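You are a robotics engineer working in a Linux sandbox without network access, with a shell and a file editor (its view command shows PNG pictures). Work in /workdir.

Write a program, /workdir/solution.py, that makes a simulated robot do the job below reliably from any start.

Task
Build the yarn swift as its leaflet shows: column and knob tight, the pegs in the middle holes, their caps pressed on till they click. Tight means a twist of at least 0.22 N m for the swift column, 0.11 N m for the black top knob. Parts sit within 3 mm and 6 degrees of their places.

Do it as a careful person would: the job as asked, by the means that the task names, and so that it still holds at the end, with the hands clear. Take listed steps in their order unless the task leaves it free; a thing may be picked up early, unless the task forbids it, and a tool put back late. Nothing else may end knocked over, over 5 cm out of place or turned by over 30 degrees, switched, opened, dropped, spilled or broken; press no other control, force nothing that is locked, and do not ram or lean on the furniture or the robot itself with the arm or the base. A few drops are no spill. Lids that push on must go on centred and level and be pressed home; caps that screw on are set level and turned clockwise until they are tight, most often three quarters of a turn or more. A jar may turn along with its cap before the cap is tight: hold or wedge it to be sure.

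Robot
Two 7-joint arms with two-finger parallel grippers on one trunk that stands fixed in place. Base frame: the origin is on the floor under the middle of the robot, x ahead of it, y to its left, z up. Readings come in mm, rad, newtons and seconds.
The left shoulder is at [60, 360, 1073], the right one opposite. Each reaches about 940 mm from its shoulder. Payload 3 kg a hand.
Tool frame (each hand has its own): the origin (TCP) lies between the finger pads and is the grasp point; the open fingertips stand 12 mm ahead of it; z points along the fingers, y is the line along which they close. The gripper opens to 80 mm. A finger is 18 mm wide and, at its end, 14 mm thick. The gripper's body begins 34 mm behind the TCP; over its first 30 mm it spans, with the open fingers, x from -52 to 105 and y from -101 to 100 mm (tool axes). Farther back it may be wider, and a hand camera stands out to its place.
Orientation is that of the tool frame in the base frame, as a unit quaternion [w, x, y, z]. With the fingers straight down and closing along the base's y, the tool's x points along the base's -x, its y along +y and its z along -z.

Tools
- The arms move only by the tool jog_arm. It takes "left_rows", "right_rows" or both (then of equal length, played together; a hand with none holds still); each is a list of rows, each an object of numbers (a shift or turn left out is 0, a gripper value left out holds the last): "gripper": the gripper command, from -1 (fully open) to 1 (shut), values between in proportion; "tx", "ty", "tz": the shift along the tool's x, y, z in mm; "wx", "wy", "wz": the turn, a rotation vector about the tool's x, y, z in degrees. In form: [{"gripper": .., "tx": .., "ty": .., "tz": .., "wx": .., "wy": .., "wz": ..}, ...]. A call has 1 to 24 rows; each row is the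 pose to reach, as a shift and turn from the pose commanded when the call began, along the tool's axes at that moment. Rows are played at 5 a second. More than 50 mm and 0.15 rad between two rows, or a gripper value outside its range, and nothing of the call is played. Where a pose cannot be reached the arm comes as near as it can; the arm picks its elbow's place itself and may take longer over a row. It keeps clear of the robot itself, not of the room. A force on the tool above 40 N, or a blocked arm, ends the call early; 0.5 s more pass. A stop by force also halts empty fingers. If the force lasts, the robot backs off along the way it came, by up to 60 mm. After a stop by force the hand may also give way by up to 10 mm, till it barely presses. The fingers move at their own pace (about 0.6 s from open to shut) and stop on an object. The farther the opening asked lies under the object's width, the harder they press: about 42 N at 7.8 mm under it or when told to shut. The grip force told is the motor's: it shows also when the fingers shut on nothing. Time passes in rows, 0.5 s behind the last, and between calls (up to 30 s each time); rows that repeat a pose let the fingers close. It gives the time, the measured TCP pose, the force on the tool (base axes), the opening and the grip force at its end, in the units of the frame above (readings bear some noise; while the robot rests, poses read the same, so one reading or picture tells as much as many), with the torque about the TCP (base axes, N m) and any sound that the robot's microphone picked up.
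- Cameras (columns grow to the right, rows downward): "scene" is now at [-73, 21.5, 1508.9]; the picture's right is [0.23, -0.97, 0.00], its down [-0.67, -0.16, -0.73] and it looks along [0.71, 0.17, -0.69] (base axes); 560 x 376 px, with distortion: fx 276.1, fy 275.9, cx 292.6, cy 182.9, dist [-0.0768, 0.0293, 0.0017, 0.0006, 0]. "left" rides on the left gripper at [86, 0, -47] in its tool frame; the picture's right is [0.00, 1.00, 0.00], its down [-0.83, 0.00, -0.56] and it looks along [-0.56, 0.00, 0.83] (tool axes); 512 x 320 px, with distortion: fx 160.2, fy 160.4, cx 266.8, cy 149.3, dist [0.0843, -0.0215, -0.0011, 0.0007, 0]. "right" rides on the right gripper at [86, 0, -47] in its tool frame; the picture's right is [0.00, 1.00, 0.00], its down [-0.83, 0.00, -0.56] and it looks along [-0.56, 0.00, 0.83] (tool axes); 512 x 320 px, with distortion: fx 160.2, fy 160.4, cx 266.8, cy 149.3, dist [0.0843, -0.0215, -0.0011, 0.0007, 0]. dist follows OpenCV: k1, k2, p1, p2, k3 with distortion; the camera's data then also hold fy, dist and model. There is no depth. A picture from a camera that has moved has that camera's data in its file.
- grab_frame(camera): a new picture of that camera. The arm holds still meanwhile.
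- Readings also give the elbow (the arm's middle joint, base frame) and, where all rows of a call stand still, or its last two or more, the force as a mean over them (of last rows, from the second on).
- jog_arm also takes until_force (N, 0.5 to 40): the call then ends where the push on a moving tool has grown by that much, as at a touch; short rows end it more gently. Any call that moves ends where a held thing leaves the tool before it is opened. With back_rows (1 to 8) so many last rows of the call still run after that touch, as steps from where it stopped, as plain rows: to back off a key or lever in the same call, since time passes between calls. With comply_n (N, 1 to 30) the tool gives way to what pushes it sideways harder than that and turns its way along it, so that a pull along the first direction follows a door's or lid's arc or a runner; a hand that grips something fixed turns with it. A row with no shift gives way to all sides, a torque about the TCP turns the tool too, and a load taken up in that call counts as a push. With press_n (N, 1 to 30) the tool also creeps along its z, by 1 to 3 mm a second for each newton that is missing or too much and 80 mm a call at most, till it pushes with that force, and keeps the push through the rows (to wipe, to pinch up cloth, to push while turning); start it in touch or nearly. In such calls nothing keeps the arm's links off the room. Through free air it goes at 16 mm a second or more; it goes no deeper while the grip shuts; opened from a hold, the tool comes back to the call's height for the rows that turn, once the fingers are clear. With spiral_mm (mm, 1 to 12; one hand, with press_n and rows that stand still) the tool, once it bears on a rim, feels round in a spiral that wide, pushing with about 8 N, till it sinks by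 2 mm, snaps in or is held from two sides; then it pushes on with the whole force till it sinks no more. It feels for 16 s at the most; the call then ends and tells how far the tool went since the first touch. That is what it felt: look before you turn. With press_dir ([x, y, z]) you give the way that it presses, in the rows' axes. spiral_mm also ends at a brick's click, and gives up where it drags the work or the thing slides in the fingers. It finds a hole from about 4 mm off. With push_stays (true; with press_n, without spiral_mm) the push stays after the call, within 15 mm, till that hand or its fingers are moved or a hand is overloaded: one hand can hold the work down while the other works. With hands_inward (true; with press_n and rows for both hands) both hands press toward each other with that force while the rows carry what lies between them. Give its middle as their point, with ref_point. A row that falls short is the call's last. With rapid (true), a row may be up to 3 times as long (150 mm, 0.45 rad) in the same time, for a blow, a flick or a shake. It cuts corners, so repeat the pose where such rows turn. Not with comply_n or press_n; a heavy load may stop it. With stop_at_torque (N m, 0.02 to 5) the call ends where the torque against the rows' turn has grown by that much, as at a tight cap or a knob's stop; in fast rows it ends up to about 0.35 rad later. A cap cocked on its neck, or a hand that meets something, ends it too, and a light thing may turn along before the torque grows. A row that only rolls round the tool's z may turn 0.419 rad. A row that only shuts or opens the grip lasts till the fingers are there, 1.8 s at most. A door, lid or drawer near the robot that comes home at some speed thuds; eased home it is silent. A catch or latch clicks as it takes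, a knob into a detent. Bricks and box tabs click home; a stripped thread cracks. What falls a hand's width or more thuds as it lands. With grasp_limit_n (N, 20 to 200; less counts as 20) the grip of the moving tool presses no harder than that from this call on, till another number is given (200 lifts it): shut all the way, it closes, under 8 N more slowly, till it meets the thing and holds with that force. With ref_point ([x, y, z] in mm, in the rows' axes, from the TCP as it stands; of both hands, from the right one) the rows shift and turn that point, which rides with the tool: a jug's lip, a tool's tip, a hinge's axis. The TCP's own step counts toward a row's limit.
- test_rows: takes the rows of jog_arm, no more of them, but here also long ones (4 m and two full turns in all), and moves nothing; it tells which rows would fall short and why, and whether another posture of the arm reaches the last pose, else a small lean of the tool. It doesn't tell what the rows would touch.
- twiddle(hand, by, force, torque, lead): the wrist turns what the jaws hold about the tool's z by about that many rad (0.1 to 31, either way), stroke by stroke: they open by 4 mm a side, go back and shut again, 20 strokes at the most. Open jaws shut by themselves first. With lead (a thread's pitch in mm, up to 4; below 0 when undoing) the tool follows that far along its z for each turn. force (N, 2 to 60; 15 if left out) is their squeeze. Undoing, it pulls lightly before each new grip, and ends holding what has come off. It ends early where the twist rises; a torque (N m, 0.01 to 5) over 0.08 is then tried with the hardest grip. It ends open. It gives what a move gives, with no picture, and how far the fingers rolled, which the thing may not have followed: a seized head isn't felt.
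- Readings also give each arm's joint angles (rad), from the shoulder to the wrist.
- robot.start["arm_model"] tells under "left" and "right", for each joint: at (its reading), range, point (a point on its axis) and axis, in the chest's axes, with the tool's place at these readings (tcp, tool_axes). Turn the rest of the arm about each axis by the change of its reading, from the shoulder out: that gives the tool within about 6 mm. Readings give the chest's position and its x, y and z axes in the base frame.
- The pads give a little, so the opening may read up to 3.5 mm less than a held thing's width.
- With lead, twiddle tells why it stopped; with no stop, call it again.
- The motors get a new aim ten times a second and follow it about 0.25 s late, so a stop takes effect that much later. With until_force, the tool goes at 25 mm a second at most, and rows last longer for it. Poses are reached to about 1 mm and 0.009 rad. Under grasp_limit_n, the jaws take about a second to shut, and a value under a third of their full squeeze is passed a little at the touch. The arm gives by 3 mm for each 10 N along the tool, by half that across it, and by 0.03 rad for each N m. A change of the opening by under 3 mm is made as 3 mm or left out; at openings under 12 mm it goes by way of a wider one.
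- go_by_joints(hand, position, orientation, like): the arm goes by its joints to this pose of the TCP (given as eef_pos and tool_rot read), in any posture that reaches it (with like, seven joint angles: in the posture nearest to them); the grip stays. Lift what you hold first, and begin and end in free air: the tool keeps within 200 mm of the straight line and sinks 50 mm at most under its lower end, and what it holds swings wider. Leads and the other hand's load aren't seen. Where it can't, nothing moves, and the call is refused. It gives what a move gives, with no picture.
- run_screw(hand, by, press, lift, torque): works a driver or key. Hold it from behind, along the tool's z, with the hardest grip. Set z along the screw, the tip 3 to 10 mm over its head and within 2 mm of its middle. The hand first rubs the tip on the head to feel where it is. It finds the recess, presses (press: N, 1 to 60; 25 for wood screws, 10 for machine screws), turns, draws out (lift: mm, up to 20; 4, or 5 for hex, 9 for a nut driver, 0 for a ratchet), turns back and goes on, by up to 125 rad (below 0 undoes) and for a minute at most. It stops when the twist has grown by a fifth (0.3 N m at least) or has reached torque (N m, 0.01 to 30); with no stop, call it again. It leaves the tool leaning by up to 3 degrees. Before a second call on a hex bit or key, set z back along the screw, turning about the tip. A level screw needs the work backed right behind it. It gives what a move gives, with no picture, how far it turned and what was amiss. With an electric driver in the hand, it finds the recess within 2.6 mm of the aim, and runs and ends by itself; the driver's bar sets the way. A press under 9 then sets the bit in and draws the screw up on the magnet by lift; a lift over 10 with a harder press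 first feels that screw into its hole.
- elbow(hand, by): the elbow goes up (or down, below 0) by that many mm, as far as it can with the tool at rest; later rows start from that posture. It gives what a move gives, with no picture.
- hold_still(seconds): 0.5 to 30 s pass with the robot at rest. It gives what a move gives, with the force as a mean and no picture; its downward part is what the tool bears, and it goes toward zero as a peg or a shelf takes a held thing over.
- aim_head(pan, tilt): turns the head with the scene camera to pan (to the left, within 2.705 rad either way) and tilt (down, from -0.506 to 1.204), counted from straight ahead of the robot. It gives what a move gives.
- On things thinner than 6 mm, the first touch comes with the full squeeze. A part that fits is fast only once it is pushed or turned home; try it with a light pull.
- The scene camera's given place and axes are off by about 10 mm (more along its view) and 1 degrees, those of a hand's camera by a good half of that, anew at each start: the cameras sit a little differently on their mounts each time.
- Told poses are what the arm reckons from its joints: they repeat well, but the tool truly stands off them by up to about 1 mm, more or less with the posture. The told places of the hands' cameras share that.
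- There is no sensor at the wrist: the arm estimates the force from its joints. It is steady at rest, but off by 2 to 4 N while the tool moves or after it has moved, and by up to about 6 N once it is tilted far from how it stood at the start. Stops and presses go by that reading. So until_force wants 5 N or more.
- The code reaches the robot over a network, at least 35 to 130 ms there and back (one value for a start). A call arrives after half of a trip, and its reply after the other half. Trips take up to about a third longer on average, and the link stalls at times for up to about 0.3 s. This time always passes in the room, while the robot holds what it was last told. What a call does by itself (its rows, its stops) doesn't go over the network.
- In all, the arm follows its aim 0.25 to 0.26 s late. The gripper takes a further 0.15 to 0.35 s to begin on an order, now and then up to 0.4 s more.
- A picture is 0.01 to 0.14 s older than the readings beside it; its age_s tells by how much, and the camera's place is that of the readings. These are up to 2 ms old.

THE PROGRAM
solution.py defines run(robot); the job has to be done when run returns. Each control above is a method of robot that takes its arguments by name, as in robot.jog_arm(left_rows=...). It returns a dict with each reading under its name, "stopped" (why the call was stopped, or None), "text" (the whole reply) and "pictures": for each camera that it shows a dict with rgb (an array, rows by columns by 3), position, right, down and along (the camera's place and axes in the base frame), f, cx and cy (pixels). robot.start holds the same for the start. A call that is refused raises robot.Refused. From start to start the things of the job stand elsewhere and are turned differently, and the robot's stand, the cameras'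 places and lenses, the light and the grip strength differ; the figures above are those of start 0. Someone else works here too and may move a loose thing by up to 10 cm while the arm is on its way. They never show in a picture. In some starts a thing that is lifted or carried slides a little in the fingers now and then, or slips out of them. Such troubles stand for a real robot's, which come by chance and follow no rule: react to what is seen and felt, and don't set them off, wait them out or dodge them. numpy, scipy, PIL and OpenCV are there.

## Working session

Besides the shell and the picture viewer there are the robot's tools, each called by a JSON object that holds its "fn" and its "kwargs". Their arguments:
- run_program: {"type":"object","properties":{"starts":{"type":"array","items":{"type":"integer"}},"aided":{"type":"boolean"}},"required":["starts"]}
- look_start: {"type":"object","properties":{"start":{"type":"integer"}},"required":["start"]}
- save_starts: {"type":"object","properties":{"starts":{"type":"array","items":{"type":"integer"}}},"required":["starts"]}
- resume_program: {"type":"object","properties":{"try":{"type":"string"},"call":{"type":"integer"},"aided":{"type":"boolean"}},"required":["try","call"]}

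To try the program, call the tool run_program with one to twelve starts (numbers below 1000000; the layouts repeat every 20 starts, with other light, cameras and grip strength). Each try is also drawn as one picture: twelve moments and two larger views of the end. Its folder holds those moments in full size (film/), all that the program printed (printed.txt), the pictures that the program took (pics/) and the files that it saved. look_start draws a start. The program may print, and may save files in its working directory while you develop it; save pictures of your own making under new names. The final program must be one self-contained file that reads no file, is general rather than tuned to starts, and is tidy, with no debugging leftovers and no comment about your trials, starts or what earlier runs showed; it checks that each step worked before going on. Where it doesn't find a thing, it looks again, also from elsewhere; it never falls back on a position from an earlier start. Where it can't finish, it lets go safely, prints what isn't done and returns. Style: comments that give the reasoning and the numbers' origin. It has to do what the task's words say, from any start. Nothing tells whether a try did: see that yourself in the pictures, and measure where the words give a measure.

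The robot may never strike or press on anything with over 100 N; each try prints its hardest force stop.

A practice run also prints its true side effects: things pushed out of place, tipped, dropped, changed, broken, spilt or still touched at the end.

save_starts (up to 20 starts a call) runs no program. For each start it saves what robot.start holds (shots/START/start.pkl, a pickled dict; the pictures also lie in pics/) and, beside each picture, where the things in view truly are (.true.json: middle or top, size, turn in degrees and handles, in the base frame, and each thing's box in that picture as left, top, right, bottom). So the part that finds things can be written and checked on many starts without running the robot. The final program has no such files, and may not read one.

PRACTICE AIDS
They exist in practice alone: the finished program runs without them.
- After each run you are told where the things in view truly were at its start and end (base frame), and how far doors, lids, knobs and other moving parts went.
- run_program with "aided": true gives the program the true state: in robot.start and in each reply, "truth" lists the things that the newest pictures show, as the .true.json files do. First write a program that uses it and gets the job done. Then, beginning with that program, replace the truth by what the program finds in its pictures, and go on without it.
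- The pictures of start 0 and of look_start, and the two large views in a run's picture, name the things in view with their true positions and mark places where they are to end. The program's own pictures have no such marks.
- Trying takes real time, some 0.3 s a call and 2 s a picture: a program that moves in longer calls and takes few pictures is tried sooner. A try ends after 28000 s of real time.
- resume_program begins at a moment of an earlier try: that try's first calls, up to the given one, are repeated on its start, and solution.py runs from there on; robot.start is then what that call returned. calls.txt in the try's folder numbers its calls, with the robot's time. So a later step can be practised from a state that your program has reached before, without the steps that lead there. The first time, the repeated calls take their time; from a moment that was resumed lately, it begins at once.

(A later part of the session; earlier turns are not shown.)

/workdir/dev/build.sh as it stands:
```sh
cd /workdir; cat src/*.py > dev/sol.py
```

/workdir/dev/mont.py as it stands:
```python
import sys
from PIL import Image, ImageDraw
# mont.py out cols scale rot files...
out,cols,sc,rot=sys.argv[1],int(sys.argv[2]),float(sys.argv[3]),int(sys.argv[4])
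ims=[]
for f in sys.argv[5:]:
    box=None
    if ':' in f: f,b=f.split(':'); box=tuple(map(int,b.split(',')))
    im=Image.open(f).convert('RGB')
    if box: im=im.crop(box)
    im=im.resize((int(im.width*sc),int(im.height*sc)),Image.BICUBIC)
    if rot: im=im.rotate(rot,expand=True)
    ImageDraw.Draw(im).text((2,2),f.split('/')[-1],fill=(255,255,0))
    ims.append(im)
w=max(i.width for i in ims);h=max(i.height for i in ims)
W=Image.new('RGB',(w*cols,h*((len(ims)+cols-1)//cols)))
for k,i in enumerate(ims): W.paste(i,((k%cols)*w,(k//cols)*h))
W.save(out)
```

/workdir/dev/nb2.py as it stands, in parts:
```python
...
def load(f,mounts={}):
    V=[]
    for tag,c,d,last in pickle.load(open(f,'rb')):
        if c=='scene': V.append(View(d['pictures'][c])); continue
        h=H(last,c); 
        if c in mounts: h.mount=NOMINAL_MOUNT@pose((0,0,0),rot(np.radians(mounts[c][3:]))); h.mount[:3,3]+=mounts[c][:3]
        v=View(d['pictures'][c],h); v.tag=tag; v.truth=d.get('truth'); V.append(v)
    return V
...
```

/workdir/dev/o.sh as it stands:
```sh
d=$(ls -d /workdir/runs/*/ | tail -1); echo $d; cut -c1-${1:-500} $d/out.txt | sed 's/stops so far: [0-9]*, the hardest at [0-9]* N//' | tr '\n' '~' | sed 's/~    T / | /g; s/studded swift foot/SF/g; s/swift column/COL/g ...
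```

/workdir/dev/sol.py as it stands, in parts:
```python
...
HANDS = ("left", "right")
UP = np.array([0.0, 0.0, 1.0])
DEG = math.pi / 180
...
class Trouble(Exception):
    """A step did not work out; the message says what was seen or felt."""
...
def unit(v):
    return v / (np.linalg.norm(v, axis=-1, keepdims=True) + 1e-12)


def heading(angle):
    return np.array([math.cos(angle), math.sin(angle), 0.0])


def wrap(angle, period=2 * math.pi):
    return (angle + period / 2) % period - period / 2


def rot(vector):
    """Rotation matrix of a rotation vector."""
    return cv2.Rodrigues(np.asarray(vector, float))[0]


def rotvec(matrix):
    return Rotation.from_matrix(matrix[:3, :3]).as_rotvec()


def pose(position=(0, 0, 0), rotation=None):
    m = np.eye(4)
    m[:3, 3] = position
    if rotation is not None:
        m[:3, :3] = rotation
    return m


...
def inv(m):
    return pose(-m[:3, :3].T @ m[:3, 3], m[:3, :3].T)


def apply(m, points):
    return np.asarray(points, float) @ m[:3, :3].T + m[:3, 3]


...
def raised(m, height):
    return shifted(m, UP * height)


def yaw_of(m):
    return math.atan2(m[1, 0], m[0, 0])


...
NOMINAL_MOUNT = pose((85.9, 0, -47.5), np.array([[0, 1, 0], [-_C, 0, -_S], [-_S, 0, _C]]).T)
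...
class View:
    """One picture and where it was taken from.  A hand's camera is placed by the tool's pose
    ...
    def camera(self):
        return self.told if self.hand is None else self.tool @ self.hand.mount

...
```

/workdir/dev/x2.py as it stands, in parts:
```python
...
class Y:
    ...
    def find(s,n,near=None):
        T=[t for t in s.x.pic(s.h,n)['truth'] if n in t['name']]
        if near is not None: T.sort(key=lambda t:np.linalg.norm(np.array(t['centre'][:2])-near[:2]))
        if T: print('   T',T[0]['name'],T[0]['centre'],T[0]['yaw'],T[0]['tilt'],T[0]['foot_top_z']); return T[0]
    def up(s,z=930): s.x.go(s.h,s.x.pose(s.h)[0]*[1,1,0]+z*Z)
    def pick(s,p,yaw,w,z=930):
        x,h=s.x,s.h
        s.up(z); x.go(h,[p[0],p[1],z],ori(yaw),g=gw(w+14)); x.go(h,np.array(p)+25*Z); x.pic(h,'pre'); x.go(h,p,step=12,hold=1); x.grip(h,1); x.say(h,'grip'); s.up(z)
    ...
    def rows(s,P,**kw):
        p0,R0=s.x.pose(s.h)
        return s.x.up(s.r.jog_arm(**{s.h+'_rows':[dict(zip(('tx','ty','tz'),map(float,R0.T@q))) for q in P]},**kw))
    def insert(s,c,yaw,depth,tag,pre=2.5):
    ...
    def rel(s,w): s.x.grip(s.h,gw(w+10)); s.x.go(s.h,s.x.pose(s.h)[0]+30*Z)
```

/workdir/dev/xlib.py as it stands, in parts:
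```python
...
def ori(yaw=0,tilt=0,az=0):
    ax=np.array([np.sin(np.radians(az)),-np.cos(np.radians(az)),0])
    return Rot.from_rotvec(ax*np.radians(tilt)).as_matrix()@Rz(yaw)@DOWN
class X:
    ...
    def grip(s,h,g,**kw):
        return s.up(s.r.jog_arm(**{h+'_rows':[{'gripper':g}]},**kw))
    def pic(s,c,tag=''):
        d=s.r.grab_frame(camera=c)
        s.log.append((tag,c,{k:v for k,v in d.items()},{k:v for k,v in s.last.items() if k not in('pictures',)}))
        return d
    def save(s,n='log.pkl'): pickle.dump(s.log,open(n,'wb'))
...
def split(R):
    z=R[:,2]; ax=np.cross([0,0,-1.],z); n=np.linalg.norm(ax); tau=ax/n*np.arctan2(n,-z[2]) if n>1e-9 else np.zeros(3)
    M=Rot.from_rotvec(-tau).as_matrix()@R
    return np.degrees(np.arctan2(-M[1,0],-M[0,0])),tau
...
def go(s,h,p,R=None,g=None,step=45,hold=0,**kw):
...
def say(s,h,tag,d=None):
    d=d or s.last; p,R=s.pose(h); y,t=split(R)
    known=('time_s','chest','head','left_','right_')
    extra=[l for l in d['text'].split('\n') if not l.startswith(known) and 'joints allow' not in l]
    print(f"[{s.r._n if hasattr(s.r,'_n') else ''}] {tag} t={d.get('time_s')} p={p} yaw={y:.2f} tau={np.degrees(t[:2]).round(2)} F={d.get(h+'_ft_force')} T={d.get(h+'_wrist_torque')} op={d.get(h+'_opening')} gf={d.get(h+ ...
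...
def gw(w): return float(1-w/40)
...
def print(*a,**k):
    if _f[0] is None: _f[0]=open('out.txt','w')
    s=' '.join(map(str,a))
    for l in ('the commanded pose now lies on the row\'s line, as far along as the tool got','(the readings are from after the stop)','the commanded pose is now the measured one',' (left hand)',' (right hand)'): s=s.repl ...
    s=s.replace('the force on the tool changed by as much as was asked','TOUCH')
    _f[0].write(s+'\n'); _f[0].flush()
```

```bash
cd /workdir
sed -n 458,464p runs/019_start6/calls.txt
cat > solution.py <<'E'
import sys,os,time
sys.path.insert(0,'/workdir/dev')
from x2 import *
from xlib import print
def run(robot):
    s=Y(robot); x=s.x; h=s.h; S=np.array([628.5,241.3,0])
    x.go(h,S+860*Z,ori(75),g=gw(42),hold=1); x.grip(h,1,grasp_limit_n=20)
    for k in range(3):
        d=x.up(robot.jog_arm(left_rows=[{'wz':4.*i} for i in range(1,25)],stop_at_torque=.25)); x.say(h,'slow')
        d=x.up(robot.hold_still(seconds=1)); x.say(h,'hold'); s.find('studded')
    x.grip(h,gw(42),grasp_limit_n=200); s.up(960)
    for k,px in enumerate((658,616,574,532)):
        s.pick([px,-7,808],-30,14,980); x.go(h,[600,200,980],ori(0)); A=s.find(['pale','dark'][k%2]); a=np.radians(A['yaw']+180*(k//2)); c=np.array(A['centre'][:2])+115*np.array([np.cos(a),np.sin(a)])
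        s.insert([*c,890],0,14,'peg'); s.rel(14); s.find('peg',c); s.up(980)
    x.save()
E
```

```text
458 654.2 s jog_arm
459 654.3 s grab_frame
460 655.5 s jog_arm
461 660.1 s jog_arm
462 663.7 s jog_arm
463 665.0 s jog_arm
464 666.0 s jog_arm
```

{"fn": "resume_program", "kwargs": {"try": "019_start6", "call": 460, "aided": true}}

```text
start 6: the program ran to its end; ended at 761 s after 91 calls; force stops 0; side effects: none; picture: runs/020_start6/film.png
truly, at the start (base frame, mm): studded swift foot middle [621.0, 244.0, 762.0], turned -112.0 degrees; cross foot middle [651.0, 46.0, 756.0], turned 2.0 degrees; white bearing ring middle [751.0, 173.0, 748.0], turned 9.0 degrees; brass washer middle [523.0, 150.0, 747.0], turned -179.0 degrees; pale swift arm middle [665.0, 400.0, 755.0], turned 0.0 degrees; dark swift arm middle [648.0, 452.0, 755.0], turned -4.0 degrees; skein peg middle [532.0, -7.0, 791.0], turned -90.0 degrees; skein peg middle [574.0, -7.0, 791.0], turned -90.0 degrees; skein peg middle [616.0, -7.0, 791.0], turned -90.0 degrees; skein peg middle [658.0, -7.0, 791.0], turned -90.0 degrees; swift column middle [786.0, 314.0, 785.0], turned -133.0 degrees; black top knob middle [758.0, 235.0, 757.0], turned -28.0 degrees; green peg cap middle [517.0, 228.0, 754.0], turned -42.0 degrees; green peg cap middle [516.0, -65.0, 754.0], turned -82.0 degrees; green peg cap middle [769.0, -74.0, 754.0], turned 59.0 degrees; green peg cap middle [818.0, -96.0, 754.0], turned -134.0 degrees
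truly, at the end (base frame, mm): studded swift foot middle [629.0, 241.0, 762.0], turned -141.0 degrees; cross foot middle [629.0, 241.0, 756.0], turned -51.0 degrees; brass washer middle [629.0, 241.0, 835.0], turned 132.0 degrees; pale swift arm middle [629.0, 242.0, 823.0], turned -50.0 degrees; dark swift arm middle [629.0, 242.0, 823.0], turned 40.0 degrees; skein peg middle [541.0, 169.0, 861.0], turned -66.0 degrees; skein peg middle [555.0, 330.0, 861.0], turned -57.0 degrees; skein peg middle [703.0, 153.0, 861.0], turned -66.0 degrees; swift column middle [629.0, 241.0, 807.0], turned 179.0 degrees; black top knob middle [629.0, 241.0, 851.0], turned -35.0 degrees; green peg cap middle [517.0, 228.0, 754.0], turned -42.0 degrees; green peg cap middle [516.0, -65.0, 754.0], turned -82.0 degrees; green peg cap middle [769.0, -74.0, 754.0], turned 59.0 degrees; green peg cap middle [818.0, -96.0, 754.0], turned -134.0 degrees; peg block middle [593.0, -6.0, 754.0], turned -90.0 degrees; yarn swift leaflet middle [894.0, 225.0, 892.0], turned -90.0 degrees
```

```bash
cd /workdir && sh dev/o.sh | cut -c1-250
```

```text
/workdir/runs/020_start6/
[6] slow t=667.4 p=[628.7 240.7 860.5] yaw=66.08 tau=[ 0.25 -0.38] F=[1.3, 1.6, 0.1] T=[-0.16, 0.11, -0.2] op=30.4 gf=18.7  stopped in row 3: the torque grew by the amount asked; 
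[7] hold t=669 p=[628.7 240.7 860.5] yaw=66.08 tau=[ 0.25 -0.38] F=[1.1, 1.7, 0.1] T=[-0.16, 0.12, -0.21] op=30.4 gf=18.1 
   T SF [629, 241, 762] -134 0 [745, 779]
[9] slow t=670.1 p=[628.7 240.7 860.5] yaw=64.01 tau=[ 0.24 -0.39] F=[2.1, 1.8, -0.2] T=[-0.22, 0.24, -0.14] op=30.7 gf=18.5  stopped in row 2: the torque grew by the amount asked; 
[10] hold t=671.7 p=[628.8 240.7 860.5] yaw=64.01 tau=[ 0.18 -0.29] F=[2.3, 1.4, -0.1] T=[-0.26, 0.24, -0.13] op=30.4 gf=19 
   T SF [629, 241, 762] -137 0 [745, 779]
[12] slow t=672.9 p=[628.8 240.8 860.5] yaw=60.57 tau=[ 0.17 -0.3 ] F=[0.8, 1.2, -0.3] T=[-0.13, 0.14, -0.12] op=30.7 gf=18.8  stopped in row 3: the torque grew by the amount asked; 
[13] hold t=674.5 p=[628.8 240.8 860.5] yaw=60.57 tau=[ 0.17 -0.3 ] F=[0.7, 1.2, -0.3] T=[-0.16, 0.14, -0.13] op=30.4 gf=18.8 
   T SF [629, 241, 762] -141 0 [745, 779]
[22] grip t=685.4 p=[658.4  -7.5 807.8] yaw=-30.13 tau=[0.14 0.08] F=[0.5, 1.9, 1.8] T=[-0.33, -0.03, 0.18] op=13.3 gf=23.4 
   T pale swift arm [629, 242, 823] -50 0 [813, 833]
[29] peg above t=692.2 p=[702.9 153.5 892.4] yaw=0.34 tau=[0.11 0.34] F=[0.2, 1.8, 1.3] T=[-0.33, -0.02, 0.05] op=13.3 gf=24.2 
[30] peg touch t=693.5 p=[703.3 153.5 887.7] yaw=0.34 tau=[0.11 0.34] F=[0.7, 1.3, 2.4] T=[-0.27, 0.16, 0.09] op=13.3 gf=23.8 
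[31] peg down t=695.4 p=[703.5 153.8 875.7] yaw=0.34 tau=[0.11 0.34] F=[0.8, 1.6, 2] T=[-0.22, 0.11, 0.22] op=13.3 gf=23.8 
   T skein peg [703, 153, 861] -66 0 [821, 901]
[41] grip t=705.1 p=[616.2  -6.6 807.6] yaw=-30.13 tau=[-0.06 -0.22] F=[0, 1.6, 1.9] T=[-0.24, 0.02, 0.09] op=13.3 gf=24.2 
   T dark swift arm [629, 241, 823] 40 0 [813, 833]
[48] peg above t=712.1 p=[717.  314.2 892.7] yaw=-0.23 tau=[-0.23  0.34] F=[0.3, 0.4, 0.8] T=[-0.11, 0.07, 0.05] op=13.3 gf=24.7 
[49] peg touch t=713.5 p=[717.2 314.3 888.5] yaw=-0.23 tau=[-0.23  0.34] F=[0.3, 0.1, 1.2] T=[-0.11, 0.05, 0.09] op=13.3 gf=23.6 
[50] peg down t=715.2 p=[717.5 314.4 882.3] yaw=-0.23 tau=[-0.34  0.12] F=[0.1, 1.4, 10.9] T=[-0.33, 0.22, 0.06] op=13.3 gf=23.9 
   T skein peg [793, 318, 752] -48 90 [743, 761]
[60] grip t=726.4 p=[574.2  -7.1 808.1] yaw=-30.27 tau=[-0.06 -0.22] F=[1.1, 1.4, 0.2] T=[-0.16, 0.08, 0.14] op=13.3 gf=23.8 
   T pale swift arm [629, 241, 823] -50 0 [813, 833]
[67] peg above t=735.3 p=[555.1 329.7 892.2] yaw=0.34 tau=[ 0.12 -0.34] F=[1.4, 1.3, 1.2] T=[-0.26, 0.14, 0.12] op=13.3 gf=23.7 
[68] peg touch t=736.7 p=[555.3 329.7 887.5] yaw=0.34 tau=[ 0.12 -0.34] F=[1.4, 1.2, 2] T=[-0.25, 0.15, 0.09] op=13.3 gf=23.8 
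[69] peg down t=738.5 p=[555.3 329.5 876.4] yaw=0.34 tau=[ 0.12 -0.34] F=[2.2, 0.5, 2.6] T=[-0.15, 0.23, 0.09] op=13.3 gf=23.2 
   T skein peg [554, 329, 861] -56 0 [821, 901]
[79] grip t=748.5 p=[532.4  -6.6 807.9] yaw=-30.38 tau=[-0.22  0.06] F=[1, 1.2, 0.2] T=[-0.19, 0.11, 0.17] op=13.3 gf=24.3 
   T dark swift arm [629, 241, 823] 40 0 [813, 833]
[86] peg above t=755.2 p=[541.2 167.4 891.5] yaw=-0.11 tau=[-0.11  0.23] F=[0.2, 1.5, 1.5] T=[-0.1, -0.04, 0.05] op=13.3 gf=23.9 
[87] peg touch t=756.7 p=[541.1 167.2 887.3] yaw=-0.23 tau=[-0.11  0.23] F=[1.3, 1.7, 0.6] T=[-0.14, 0.02, 0.07] op=13.3 gf=24.1 
[88] peg down t=758.5 p=[541.2 167.9 876.5] yaw=-0.23 tau=[0. 0.] F=[3, 3.1, 2.2] T=[-0.02, -0.01, 0.06] op=13.3 gf=23.9 
   T skein peg [541, 169, 861] -66 0 [821, 901]
551 761.4 s jog_arm
```

```bash
cd /workdir
cat > solution.py <<'E'
import sys,os,time
sys.path.insert(0,'/workdir/dev')
from x2 import *
from xlib import print
def run(robot):
    s=Y(robot); x=s.x; h=s.h
    s.pick([516,-65,758],0,24,980); x.go(h,[600,120,980],ori(0)); P=s.find('peg',np.array([703,153]))['centre']
    x.go(h,[*P[:2],980]); x.go(h,[*P[:2],925],hold=1); x.pic(h,'hover')
    for k in range(14):
        s.rows([-Z*1.0,-Z*2,-Z*2]); x.say(h,'cap')
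        if k%3==2 or x.last['left_ft_force'][2]>26: s.find('cap',np.array(P)); s.find('peg',np.array(P))
        if x.last['left_ft_force'][2]>26: break
    s.rel(24); s.find('cap',np.array(P)); s.find('peg',np.array(P)); s.find('pale')
    s.pick([769,-74,758],-30,24,980) if 0 else None
    x.save()
E
```

```text
(no output)
```

{"fn": "resume_program", "kwargs": {"try": "020_start6", "call": 551, "aided": true}}

```text
start 6: the program ran to its end; ended at 796 s after 40 calls; force stops 0; side effects: none; picture: runs/021_start6/film.png
truly, at the start (base frame, mm): studded swift foot middle [621.0, 244.0, 762.0], turned -112.0 degrees; cross foot middle [651.0, 46.0, 756.0], turned 2.0 degrees; white bearing ring middle [751.0, 173.0, 748.0], turned 9.0 degrees; brass washer middle [523.0, 150.0, 747.0], turned -179.0 degrees; pale swift arm middle [665.0, 400.0, 755.0], turned 0.0 degrees; dark swift arm middle [648.0, 452.0, 755.0], turned -4.0 degrees; skein peg middle [532.0, -7.0, 791.0], turned -90.0 degrees; skein peg middle [574.0, -7.0, 791.0], turned -90.0 degrees; skein peg middle [616.0, -7.0, 791.0], turned -90.0 degrees; skein peg middle [658.0, -7.0, 791.0], turned -90.0 degrees; swift column middle [786.0, 314.0, 785.0], turned -133.0 degrees; black top knob middle [758.0, 235.0, 757.0], turned -28.0 degrees; green peg cap middle [517.0, 228.0, 754.0], turned -42.0 degrees; green peg cap middle [516.0, -65.0, 754.0], turned -82.0 degrees; green peg cap middle [769.0, -74.0, 754.0], turned 59.0 degrees; green peg cap middle [818.0, -96.0, 754.0], turned -134.0 degrees
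truly, at the end (base frame, mm): studded swift foot middle [629.0, 241.0, 762.0], turned -141.0 degrees; cross foot middle [629.0, 241.0, 756.0], turned -51.0 degrees; brass washer middle [629.0, 241.0, 835.0], turned 131.0 degrees; pale swift arm middle [629.0, 241.0, 823.0], turned -50.0 degrees; dark swift arm middle [629.0, 241.0, 823.0], turned 39.0 degrees; skein peg middle [540.0, 168.0, 861.0], turned -66.0 degrees; skein peg middle [556.0, 328.0, 861.0], turned -66.0 degrees; skein peg middle [793.0, 318.0, 752.0], turned -48.0 degrees; skein peg middle [702.0, 152.0, 861.0], turned -62.0 degrees; swift column middle [629.0, 241.0, 807.0], turned 179.0 degrees; black top knob middle [629.0, 241.0, 851.0], turned -35.0 degrees; green peg cap middle [517.0, 228.0, 754.0], turned -42.0 degrees; green peg cap middle [702.0, 152.0, 903.0], turned -112.0 degrees; green peg cap middle [769.0, -74.0, 754.0], turned 59.0 degrees; green peg cap middle [818.0, -96.0, 754.0], turned -134.0 degrees; yarn swift leaflet middle [894.0, 225.0, 892.0], turned -90.0 degrees
```

```bash
cd /workdir && sh dev/o.sh | cut -c1-250; cd runs/021*; python ../../dev/mont.py ../../view/a.png 3 1 180 $(ls pics/*.png | tail -13|head -12)
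```

```text
/workdir/runs/021_start6/
[8] grip t=769.4 p=[516.5 -64.8 757.5] yaw=0.34 tau=[0. 0.] F=[2, 0.4, 1.8] T=[-0.18, 0.13, -0.01] op=23.2 gf=24.5 
   T skein peg [703, 153, 861] -66 0 [821, 901]
[15] cap t=776.4 p=[703.4 152.8 922.9] yaw=-0.23 tau=[0.   0.23] F=[1.1, 1.4, 1] T=[-0.17, 0.02, 0.08] op=23.2 gf=24.3 
[16] cap t=777.6 p=[703.4 152.7 920.8] yaw=-0.23 tau=[0.   0.23] F=[1, 1.2, 1.3] T=[-0.18, 0.06, 0.04] op=23.2 gf=24.2 
[17] cap t=778.8 p=[703.2 152.6 918.4] yaw=-0.23 tau=[0.   0.23] F=[1.1, 1.2, 1.4] T=[-0.17, 0.07, 0] op=23.2 gf=23.8 
   T green peg cap [703, 152, 916] -83 0 [907, 925]
   T skein peg [703, 153, 861] -66 0 [821, 901]
[20] cap t=780.1 p=[703.3 152.8 916.3] yaw=-0.23 tau=[0.   0.23] F=[1.8, 1.2, 2.2] T=[-0.14, 0.09, 0.18] op=23.2 gf=24.1 
[21] cap t=781.3 p=[703.1 152.8 914.4] yaw=-0.23 tau=[0.   0.23] F=[1.6, 2.4, 1.4] T=[-0.33, 0.04, 0.17] op=23.2 gf=24.3 
[22] cap t=782.5 p=[703.2 153.7 912.1] yaw=-0.23 tau=[0.   0.23] F=[1.5, 1.4, 0.9] T=[-0.24, 0.12, 0.12] op=23.2 gf=23.8 
   T green peg cap [703, 153, 909] -82 0 [900, 918]
   T skein peg [703, 153, 861] -66 0 [821, 901]
[25] cap t=783.9 p=[703.2 153.7 911. ] yaw=-0.23 tau=[0.   0.23] F=[1.9, 1.6, 1.4] T=[-0.18, 0.12, 0.04] op=23.2 gf=23.9 
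[26] cap t=785.1 p=[703.3 153.5 908.7] yaw=-0.23 tau=[0.   0.23] F=[1.3, 2.6, 1.3] T=[-0.33, -0.01, 0.11] op=23.2 gf=23.7 
[27] cap t=786.3 p=[703.3 153.4 906.5] yaw=-0.23 tau=[0.   0.23] F=[2.5, 1.7, 0.7] T=[-0.26, 0.22, 0.22] op=23.2 gf=24.5 
   T green peg cap [703, 153, 904] -82 0 [894, 913]
   T skein peg [703, 153, 861] -66 0 [821, 901]
[30] cap t=787.7 p=[703.4 153.5 904.5] yaw=-0.23 tau=[0.   0.23] F=[1.9, 1.7, 0.9] T=[-0.34, 0.12, 0.18] op=23.2 gf=24.3 
[31] cap t=788.9 p=[703.5 153.3 902.4] yaw=-0.23 tau=[0.   0.23] F=[2.3, 1.4, 0.8] T=[-0.31, 0.12, 0.18] op=23.2 gf=23.9 
[32] cap t=790.1 p=[703.5 153.4 900.7] yaw=-0.23 tau=[0.   0.23] F=[1.4, 1.4, 2.1] T=[-0.25, 0.15, 0.16] op=23.2 gf=24.1 
   T green peg cap [703, 153, 898] -82 0 [889, 907]
   T skein peg [703, 153, 855] -66 0 [815, 896]
[35] cap t=791.8 p=[703.6 153.2 899.6] yaw=-0.23 tau=[0.   0.11] F=[1, 1.3, 4] T=[-0.21, 0.04, 0.21] op=23.2 gf=23.9 
[36] cap t=793 p=[703.8 153.  899.1] yaw=-0.23 tau=[0.   0.11] F=[0.8, 0.8, 6.2] T=[-0.12, 0.06, 0.21] op=23.2 gf=23.3 
   T green peg cap [702, 152, 903] -112 1 [894, 912]
   T skein peg [702, 152, 861] -62 0 [821, 901]
   T pale swift arm [629, 241, 823] -50 0 [813, 833]
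591 795.6 s grab_frame
```

View /workdir/view/a.png

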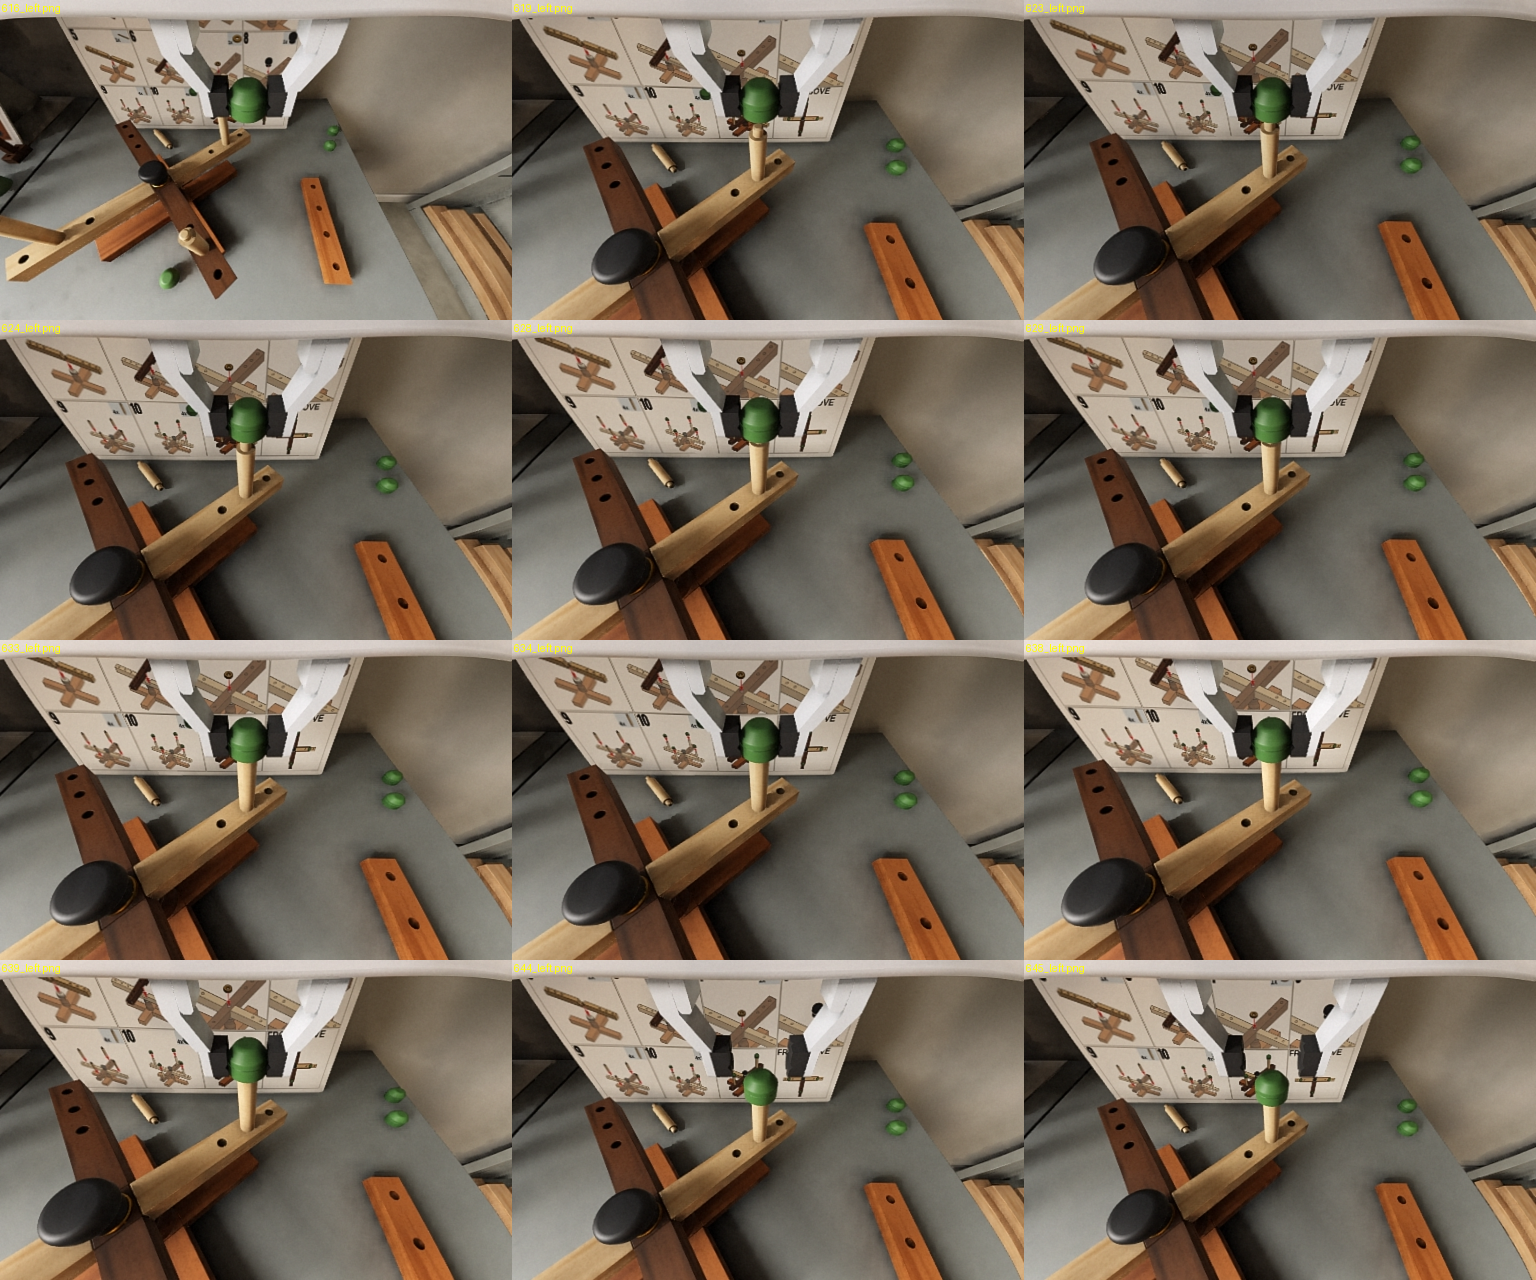

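```bash
cd /workdir && tail -8 runs/021_start6/calls.txt
cat > solution.py <<'E'
import sys,os,time
sys.path.insert(0,'/workdir/dev')
from x2 import *
from xlib import print
def run(robot):
    s=Y(robot); x=s.x; h=s.h; P=[703,153]
    for k in range(14):
        s.rows([-Z*1.0,-Z*1.5,-Z*1.5]); x.say(h,'cap')
        if k%3==2 or x.last['left_ft_force'][2]>30: s.find('cap',np.array(P)); s.find('peg',np.array(P)); s.find('cross'); s.find('pale')
        if x.last['left_ft_force'][2]>30: break
    print(x.last['text']); print(list(x.last))
    s.rows([Z*3*k for k in(1,2,3,4)]); x.say(h,'up')
    s.rel(24); s.find('cap',np.array(P)); s.find('peg',np.array(P)); s.find('pale')
    x.save()
E
```

```text
584 790.5 s grab_frame
585 791.8 s jog_arm
586 793.0 s jog_arm
587 794.6 s jog_arm
588 795.4 s jog_arm
589 795.4 s grab_frame
590 795.5 s grab_frame
591 795.6 s grab_frame
```

{"fn": "resume_program", "kwargs": {"try": "021_start6", "call": 586, "aided": true}}

```text
start 6: the program ran to its end; ended at 817 s after 37 calls; force stops 0; side effects: none; picture: runs/022_start6/film.png
truly, at the start (base frame, mm): studded swift foot middle [621.0, 244.0, 762.0], turned -112.0 degrees; cross foot middle [651.0, 46.0, 756.0], turned 2.0 degrees; white bearing ring middle [751.0, 173.0, 748.0], turned 9.0 degrees; brass washer middle [523.0, 150.0, 747.0], turned -179.0 degrees; pale swift arm middle [665.0, 400.0, 755.0], turned 0.0 degrees; dark swift arm middle [648.0, 452.0, 755.0], turned -4.0 degrees; skein peg middle [532.0, -7.0, 791.0], turned -90.0 degrees; skein peg middle [574.0, -7.0, 791.0], turned -90.0 degrees; skein peg middle [616.0, -7.0, 791.0], turned -90.0 degrees; skein peg middle [658.0, -7.0, 791.0], turned -90.0 degrees; swift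 column middle [786.0, 314.0, 785.0], turned -133.0 degrees; black top knob middle [758.0, 235.0, 757.0], turned -28.0 degrees; green peg cap middle [517.0, 228.0, 754.0], turned -42.0 degrees; green peg cap middle [516.0, -65.0, 754.0], turned -82.0 degrees; green peg cap middle [769.0, -74.0, 754.0], turned 59.0 degrees; green peg cap middle [818.0, -96.0, 754.0], turned -134.0 degrees
truly, at the end (base frame, mm): studded swift foot middle [629.0, 241.0, 762.0], turned -141.0 degrees; cross foot middle [629.0, 242.0, 756.0], turned -51.0 degrees; brass washer middle [629.0, 241.0, 835.0], turned 132.0 degrees; pale swift arm middle [628.0, 241.0, 823.0], turned -50.0 degrees; dark swift arm middle [628.0, 241.0, 823.0], turned 39.0 degrees; skein peg middle [539.0, 168.0, 861.0], turned -65.0 degrees; skein peg middle [554.0, 329.0, 861.0], turned -64.0 degrees; skein peg middle [793.0, 318.0, 752.0], turned -48.0 degrees; skein peg middle [703.0, 153.0, 861.0], turned -67.0 degrees; swift column middle [629.0, 241.0, 807.0], turned 179.0 degrees; black top knob middle [629.0, 241.0, 851.0], turned -35.0 degrees; green peg cap middle [517.0, 228.0, 754.0], turned -42.0 degrees; green peg cap middle [703.0, 153.0, 902.0], turned -81.0 degrees; green peg cap middle [769.0, -74.0, 754.0], turned 59.0 degrees; green peg cap middle [818.0, -96.0, 754.0], turned -134.0 degrees; yarn swift leaflet middle [894.0, 225.0, 892.0], turned -90.0 degrees
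```

```bash
cd /workdir && sh dev/o.sh | cut -c1-250
```

```text
/workdir/runs/022_start6/
[3] cap t=795.2 p=[703.9 153.  898.6] yaw=-0.23 tau=[0.   0.11] F=[1.5, 1, 7.9] T=[-0.16, 0.11, 0.16] op=23.2 gf=24.2 
[4] cap t=796.4 p=[704.1 152.5 898.2] yaw=-0.23 tau=[0. 0.] F=[1.2, 1.1, 10] T=[-0.24, 0, 0.2] op=23.2 gf=24.5 
[5] cap t=797.6 p=[704.5 152.5 897.9] yaw=-0.23 tau=[-0.11 -0.11] F=[1.2, 1.3, 11.8] T=[-0.29, 0.05, 0.14] op=23.2 gf=24 
   T green peg cap [704, 152, 895] -82 1 [886, 904]
   T skein peg [704, 152, 853] -66 1 [813, 893]
   T cross foot [629, 241, 756] -51 0 [745, 767]
   T pale swift arm [630, 241, 824] -50 5 [801, 846]
[10] cap t=799.2 p=[704.7 152.2 897.7] yaw=-0.23 tau=[-0.12 -0.23] F=[1.3, 1, 13.3] T=[-0.28, 0.06, 0.16] op=23.2 gf=23.9 
[11] cap t=800.4 p=[705.2 152.1 897.2] yaw=-0.23 tau=[-0.12 -0.23] F=[1.8, 1.3, 13.6] T=[-0.29, 0.04, 0.09] op=23.2 gf=23.6 
[12] cap t=801.6 p=[704.6 151.9 896. ] yaw=-0.23 tau=[-0.12 -0.34] F=[1.9, 1.2, 13.9] T=[-0.28, 0.03, 0.04] op=23.2 gf=23.9 
   T green peg cap [705, 151, 894] -80 1 [885, 904]
   T skein peg [704, 152, 853] -65 2 [812, 893]
   T cross foot [629, 242, 756] -51 0 [745, 767]
   T pale swift arm [630, 241, 824] -50 5 [801, 847]
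[17] cap t=803.2 p=[705.  152.6 894.1] yaw=-0.23 tau=[-0.   -0.23] F=[1.7, 0.3, 14.3] T=[-0.05, 0.11, 0.04] op=22.9 gf=24.1 heard: snap 
[18] cap t=804.4 p=[705.3 152.6 893.8] yaw=-0.23 tau=[-0.   -0.34] F=[1.7, 0.5, 16.8] T=[-0.07, 0.17, -0.03] op=22.9 gf=23.9 
[19] cap t=805.6 p=[705.5 152.2 893.6] yaw=-0.23 tau=[ 0.11 -0.46] F=[1.1, 1, 20.7] T=[-0.08, 0.15, 0] op=22.9 gf=23.8 
   T green peg cap [705, 152, 893] -79 2 [884, 903]
   T skein peg [704, 153, 852] -64 2 [812, 893]
   T cross foot [629, 242, 756] -51 0 [745, 767]
   T pale swift arm [630, 241, 824] -50 5 [800, 848]
[24] cap t=807.2 p=[706.1 151.1 892.6] yaw=-0.23 tau=[-0.12 -0.46] F=[1.9, -0.1, 21.1] T=[-0.23, 0.14, 0.07] op=22.9 gf=23.6 
[25] cap t=808.4 p=[705.8 150.8 892.4] yaw=-0.23 tau=[-0.12 -0.46] F=[2.2, 0.3, 20.8] T=[-0.19, 0.26, 0.08] op=22.9 gf=24.4 
[26] cap t=809.6 p=[706.2 150.5 892.1] yaw=-0.23 tau=[-0.23 -0.57] F=[2.4, -0.3, 23.6] T=[-0.23, 0.14, 0.1] op=23.2 gf=24.5 
   T green peg cap [706, 150, 893] -78 4 [883, 903]
   T skein peg [704, 152, 852] -63 4 [811, 892]
   T cross foot [629, 242, 756] -51 0 [745, 767]
   T pale swift arm [629, 241, 824] -50 5 [800, 848]
[31] cap t=811.1 p=[706.3 151.7 889.1] yaw=-0.23 tau=[-0.12 -0.46] F=[1.4, 0.8, 21.9] T=[-0.3, 0.07, 0.18] op=23.2 gf=23.3 
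[32] cap t=812.3 p=[706.7 151.3 888.8] yaw=-0.23 tau=[-0.12 -0.46] F=[1, 0.2, 23.7] T=[-0.26, 0.05, 0.17] op=23.2 gf=23.6 
time_s: 812.3
left_eef_pos: [706.7, 151.3, 888.8]
left_tool_rot: [0.004, 0.002, 1, -0.001]
left_ft_force: [1, 0.2, 23.7]
left_wrist_torque: [-0.26, 0.05, 0.17]
left_opening: 23.2
left_grip_force: 23.6
left_joint angles: [0.288, 0.604, 0.028, 1.689, -0.021, 0.841, 0.321]
left_elbow: [296.1, 287.9, 1286.1]
right_eef_pos: [449, -359.6, 1000]
right_tool_rot: [0.001, -0.002, 1, 0]
right_ft_force: [-2.7, 2.4, -2.4]
right_wrist_torque: [-0.36, -0.33, 0.08]
right_opening: 80.0
right_grip_force: 0.1
right_joint angles: [0.129, -0.389, -0.131, 2.672, -0.066, 0.855, 0.049]
right_elbow: [18, -376.1, 1396.2]
left joints allow a turn about the tool's z of: [4.363, -2.269]
chest position: [-0.5, -0.2, 1073]
chest axes: [[1, 0, 0.0005], [0, 1, 0.0002], [-0.0005, -0.0002, 1]]
head pan, tilt: [0.164, 0.808]

['stopped', 'text', 'time_s', 'left_eef_pos', 'left_tool_rot', 'left_ft_force', 'left_wrist_torque', 'left_opening', 'left_grip_force', 'left_joint angles', 'left_elbow', 'right_eef_pos', 'right_tool_rot', 'right_ft_force', 'right_wrist_torque', 'rig
[33] up t=813.8 p=[704.6 151.9 890.2] yaw=-0.23 tau=[-0.23 -0.11] F=[2.8, 0.2, 4.1] T=[-0.32, -0.02, 0.06] op=23.2 gf=23.9 
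   T green peg cap [703, 153, 902] -81 0 [893, 911]
   T skein peg [703, 153, 861] -67 0 [821, 901]
   T pale swift arm [628, 241, 823] -50 0 [813, 833]
623 816.7 s grab_frame
```

```bash
cd /workdir
grep -n "heard" runs/022*/out.txt | head -2; grep "^\['stopped" runs/022*/out.txt | cut -c380-
cat > src/g_arm.py <<'E'


# ---------------------------------------------------------------------------- the arms

DOWN = np.diag([-1.0, 1.0, -1.0])
# From the arm model: shoulder to elbow, elbow to wrist, wrist to the tool's axis, along that
# axis to the TCP, and the angle between the elbow-wrist line and the forearm's own axis.
UPPER_ARM, FOREARM, WRIST_OFFSET, TOOL_LENGTH, FOREARM_KINK = 326.6, 392.8, 88.0, 207.0, 0.211
ROLL_MIDDLE, ROLL_HALF_RANGE = -0.785, 2.862
ROW_TURN, ROW_ROLL = 0.14, 0.40    # just under jog_arm's limits for one row


def tool_pose(position, yaw, tilt=0.0):
    """Fingers down with the camera facing along `yaw`; a positive tilt raises the camera."""
    return pose(position, rot(UP * yaw) @ rot((0, tilt, 0)) @ DOWN)


def yaw_and_lean(m):
    """A tool's orientation as a turn about the vertical and then a lean (rotation vector)."""
    axis = np.cross(-UP, m[:3, 2])
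    lean = unit(axis) * math.atan2(np.linalg.norm(axis), -m[2, 2])
    level = rot(-lean) @ m[:3, :3]
    return math.atan2(-level[1, 0], -level[0, 0]), lean


def dot(a, b):
    return (a * b).sum(-1, keepdims=True)


class Hand:
    """One arm: what it can reach, its readings and its elementary moves."""

    def __init__(self, robot, name):
        self.robot, self.name = robot, name
        self.side = 1 if name == "left" else -1
        self.shoulder = np.array([60.0, 360.0 * self.side, 1073.0])
        self.mount = NOMINAL_MOUNT.copy()
        self.read(robot.start)
        self.aim = self.pose.copy()    # the commanded pose, from which jog_arm's rows count

    def posture(self, poses):
        """Wrist and elbow places, the wrist's bend and the last joint's roll, elbow up."""
        x, z = poses[..., :3, 0], poses[..., :3, 2]
        flange = poses[..., :3, 3] - TOOL_LENGTH * z - self.shoulder
        offset = in_plane = unit(np.cross(z, np.cross(UP, unit(flange * (1, 1, 0)))))
        for _ in range(3):
            wrist = flange - WRIST_OFFSET * offset
            span, along = np.linalg.norm(wrist, axis=-1, keepdims=True), unit(wrist)
            up = unit(UP - along[..., 2:] * along)
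            angle = np.arccos(np.clip((FOREARM ** 2 + span ** 2 - UPPER_ARM ** 2)
                                      / (2 * FOREARM * span), -1, 1))
            axis = np.cos(angle + FOREARM_KINK) * along - np.sin(angle + FOREARM_KINK) * up
            across = axis - dot(axis, z) * z
            sign = np.where(dot(across, in_plane) < 0, -1, 1)
            offset = unit(sign * across + 0.1 * in_plane)
        elbow = wrist - FOREARM * (np.cos(angle) * along - np.sin(angle) * up)
        bend = sign * np.arccos(np.clip(dot(axis, z), -1, 1))
        roll = self.side * np.arctan2(dot(np.cross(offset, x), z), -dot(offset, x))
        return (wrist + self.shoulder, elbow + self.shoulder, bend[..., 0],
                wrap(roll[..., 0] - ROLL_MIDDLE))

    def reaches(self, poses, slack=0.0, roll_margin=0.2):
        """Which poses lie within reach, `slack` short of the stretched arm."""
        wrist, _, bend, roll = self.posture(poses)
        span = np.linalg.norm(wrist - self.shoulder, axis=-1)
        return ((span < UPPER_ARM + FOREARM - slack) & (span > 240) & (bend > -0.4) & (bend < 2.8)
                & (np.abs(roll) < ROLL_HALF_RANGE - roll_margin))

    def bearing(self, point):
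        return math.atan2(point[1] - self.shoulder[1], point[0] - self.shoulder[0])

    def between(self, start, end, step):
        """Poses along a straight move that eases in and out.  The hand turns the way round
        that its last joint allows."""
        (yaw, lean), (end_yaw, end_lean) = yaw_and_lean(start), yaw_and_lean(end)
        rolls = self.posture(np.array([start, end]))[3]
        expected = (self.side * (rolls[1] - rolls[0])
                    + wrap(self.bearing(end[:3, 3]) - self.bearing(start[:3, 3])))
        turn = expected + wrap(end_yaw - yaw - expected)
        shift = end[:3, 3] - start[:3, 3]
        rows = max(np.linalg.norm(shift) / step,
                   math.hypot(turn, np.linalg.norm(end_lean - lean)) / ROW_TURN)
        steps = [1.0] if rows <= 0.5 else [0.5] + [1.0] * math.ceil(rows - 1) + [0.5]
        return [pose(start[:3, 3] + f * shift,
                     rot(lean + f * (end_lean - lean)) @ rot(UP * (yaw + f * turn)) @ DOWN)
                for f in np.cumsum(steps) / sum(steps)]

    def read(self, reply):
        w, *xyz = reply[self.name + "_tool_rot"]
        self.pose = pose(reply[self.name + "_eef_pos"], Rotation.from_quat([*xyz, w]).as_matrix())
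        self.opening = reply[self.name + "_opening"]
        self.force = np.array(reply[self.name + "_ft_force"], float)
        self.twist = reply[self.name + "_wrist_torque"][2]
        self.elbow = np.array(reply[self.name + "_elbow"], float)
        self.stopped, self.text = reply["stopped"], reply["text"]

    def send(self, rows, **options):
        self.read(self.robot.jog_arm(**{self.name + "_rows": rows}, **options))

    def play(self, poses, width=None, **options):
        """Goes through the poses; False if the robot stopped on the way."""
        while poses:
            # 21 rows keep the turn of one call under half a revolution.
            batch, poses = poses[:21], poses[21:]
            rows = []
            for step in inv(self.aim) @ np.array(batch):
                values = [*step[:3, 3], *rotvec(step) / DEG]
                rows.append(dict(zip(("tx", "ty", "tz", "wx", "wy", "wz"), map(float, values))))
            if width is not None:
                rows[0]["gripper"] = 1 - width / 40
            self.send(rows, **options)
            self.aim = self.pose.copy() if self.stopped else batch[-1]
            if self.stopped:
                return False
        return True

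    def error(self, goal):
        """Distance from a pose, with a degree counted as a millimetre."""
        off = inv(goal) @ self.pose
        return max(np.linalg.norm(off[:3, 3]), np.linalg.norm(rotvec(off)) / DEG)

    def move(self, *goals, step=40.0, width=None, **options):
        """A move through free air by straight legs; raises Trouble if it doesn't get there."""
        poses = []
        for start, end in zip((self.aim, *goals), goals):
            poses += self.between(start, end, step)
        for _ in range(3):
            if not self.play(poses, width, **options):
                raise Trouble(f"the {self.name} hand was stopped: {self.stopped}")
            if self.error(goals[-1]) < 2.0:
                # The arm rests within half a millimetre of its aim, either way, so leaning the
                # reckoned aim toward the readings averages both the scatter and the drift out.
                off = inv(self.aim) @ self.pose
                self.aim = self.aim @ pose(0.3 * off[:3, 3], rot(0.3 * rotvec(off)))
                return
            self.aim = self.pose.copy()
            poses = self.between(self.aim, goals[-1], min(step, 15.0))
            poses.append(poses[-1])
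        raise Trouble(f"the {self.name} hand fell short by {self.error(goals[-1]):.0f} mm")

    def roll(self, angle, advance=0.0, row=ROW_ROLL, **options):
        """Turns about the tool's axis (clockwise from above) and advances along it."""
        count = math.ceil(abs(angle) / row)
        self.send([{"wz": angle / DEG * k / count, "tz": advance * k / count}
                   for k in range(1, count + 1)], **options)
        self.aim = self.aim @ pose((0, 0, advance), rot(UP * angle))
        if self.stopped or "press_n" in options:
            self.aim = self.pose.copy()

    def grip(self, width=0.0, limit=200.0):
        self.send([{"gripper": 1 - width / 40}], grasp_limit_n=limit)

    def look(self):
        return View(self.robot.grab_frame(camera=self.name)["pictures"][self.name], self)
E
sed -i '/ends = ends \* \[1, 1, 1\]/d' src/c_view.py; sh dev/build.sh
cat > solution.py <<'E'
import sys,os,time,pickle
sys.path.insert(0,'/workdir/dev')
from sol import *
from xlib import print
def run(robot):
    s=int(os.getcwd().split('start')[-1]); F=pickle.load(open('/workdir/dev/corners.pkl','rb'))[s%20]; fy=yaw_of(F)
    log=[]; t0=time.time()
    class R:
        start=robot.start; last=robot.start
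        def __getattr__(s,n):
            def f(**k):
                d=getattr(robot,n)(**k)
                if n=='grab_frame': log.append(('',k['camera'],dict(d),{a:b for a,b in R.last.items() if a!='pictures'}))
                else: R.last=d
                return d
            return f
    r=R(); H={n:Hand(r,n) for n in HANDS}; L,Rt=H['left'],H['right']
    log.append(('start','scene',dict(robot.start),None))
    print('begin',time.time(),robot.start['left_eef_pos'],robot.start['right_eef_pos'])
    def park(h): h.move(tool_pose((350,470*h.side,1040),0))
    def at(h,X,Y,z,yaw,tilt=0):
        p=apply(F,(X,Y,z))
        for k in range(30):
            g=tool_pose(p,yaw,tilt)
            if h.reaches(g,25,-1): break
            p=p-10*heading(h.bearing(p))
        if not h.reaches(g,25): print('skip',X,Y,yaw); return
        try: h.move(g)
        except Trouble as e: print(e)
        w,e,b,q=h.posture(h.pose); print(h.name,X,Y,z,'q6 %.2f q7 %.2f'%(b,q+ROLL_MIDDLE),R.last[h.name+'_joint angles'],(e-h.elbow).round(),'err %.1f'%h.error(g)); h.look()
    park(Rt)
    for h,spots,cal in((L,((90,500,250),(110,270,250),(230,420,200)),(160,430)),(Rt,((90,150,250),(110,330,250),(260,90,200)),(150,200))):
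        for X,Y,z in spots: at(h,X,Y,z,fy)
        az=h.bearing(apply(F,(*cal,0)))
        for a in (90,0,-90,-180): at(h,*cal,135,az+h.side*a*DEG)
        h.move(raised(h.aim,110)); 
        if h is Rt:
            p=h.aim.copy(); far=tool_pose((700,-360,1000),0); h.move(tool_pose((400,-300,1040),0))
            h.roll(2.0);print(h.text[:100],yaw_and_lean(h.pose)); h.roll(1.0); print(h.text,yaw_and_lean(h.pose)); h.roll(-1.0); print(yaw_and_lean(h.pose)); h.aim=h.pose.copy()
        park(h)
    h.grip(0); print('grip',R.last['right_grip_force']); L.grip(0); print(R.last['left_grip_force'])
    r.grab_frame(camera='scene')
    pickle.dump(log,open('log.pkl','wb')); print('end',time.time(),time.time()-t0,R.last['time_s'])
E
```

```text
15:[17] cap t=803.2 p=[705.  152.6 894.1] yaw=-0.23 tau=[-0.   -0.23] F=[1.7, 0.3, 14.3] T=[-0.05, 0.11, 0.04] op=22.9 gf=24.1 heard: snap stops so far: 2, the hardest at 40 N
sition', 'chest axes', 'head pan, tilt', 'stops so far', 'truth', 'pictures']
```

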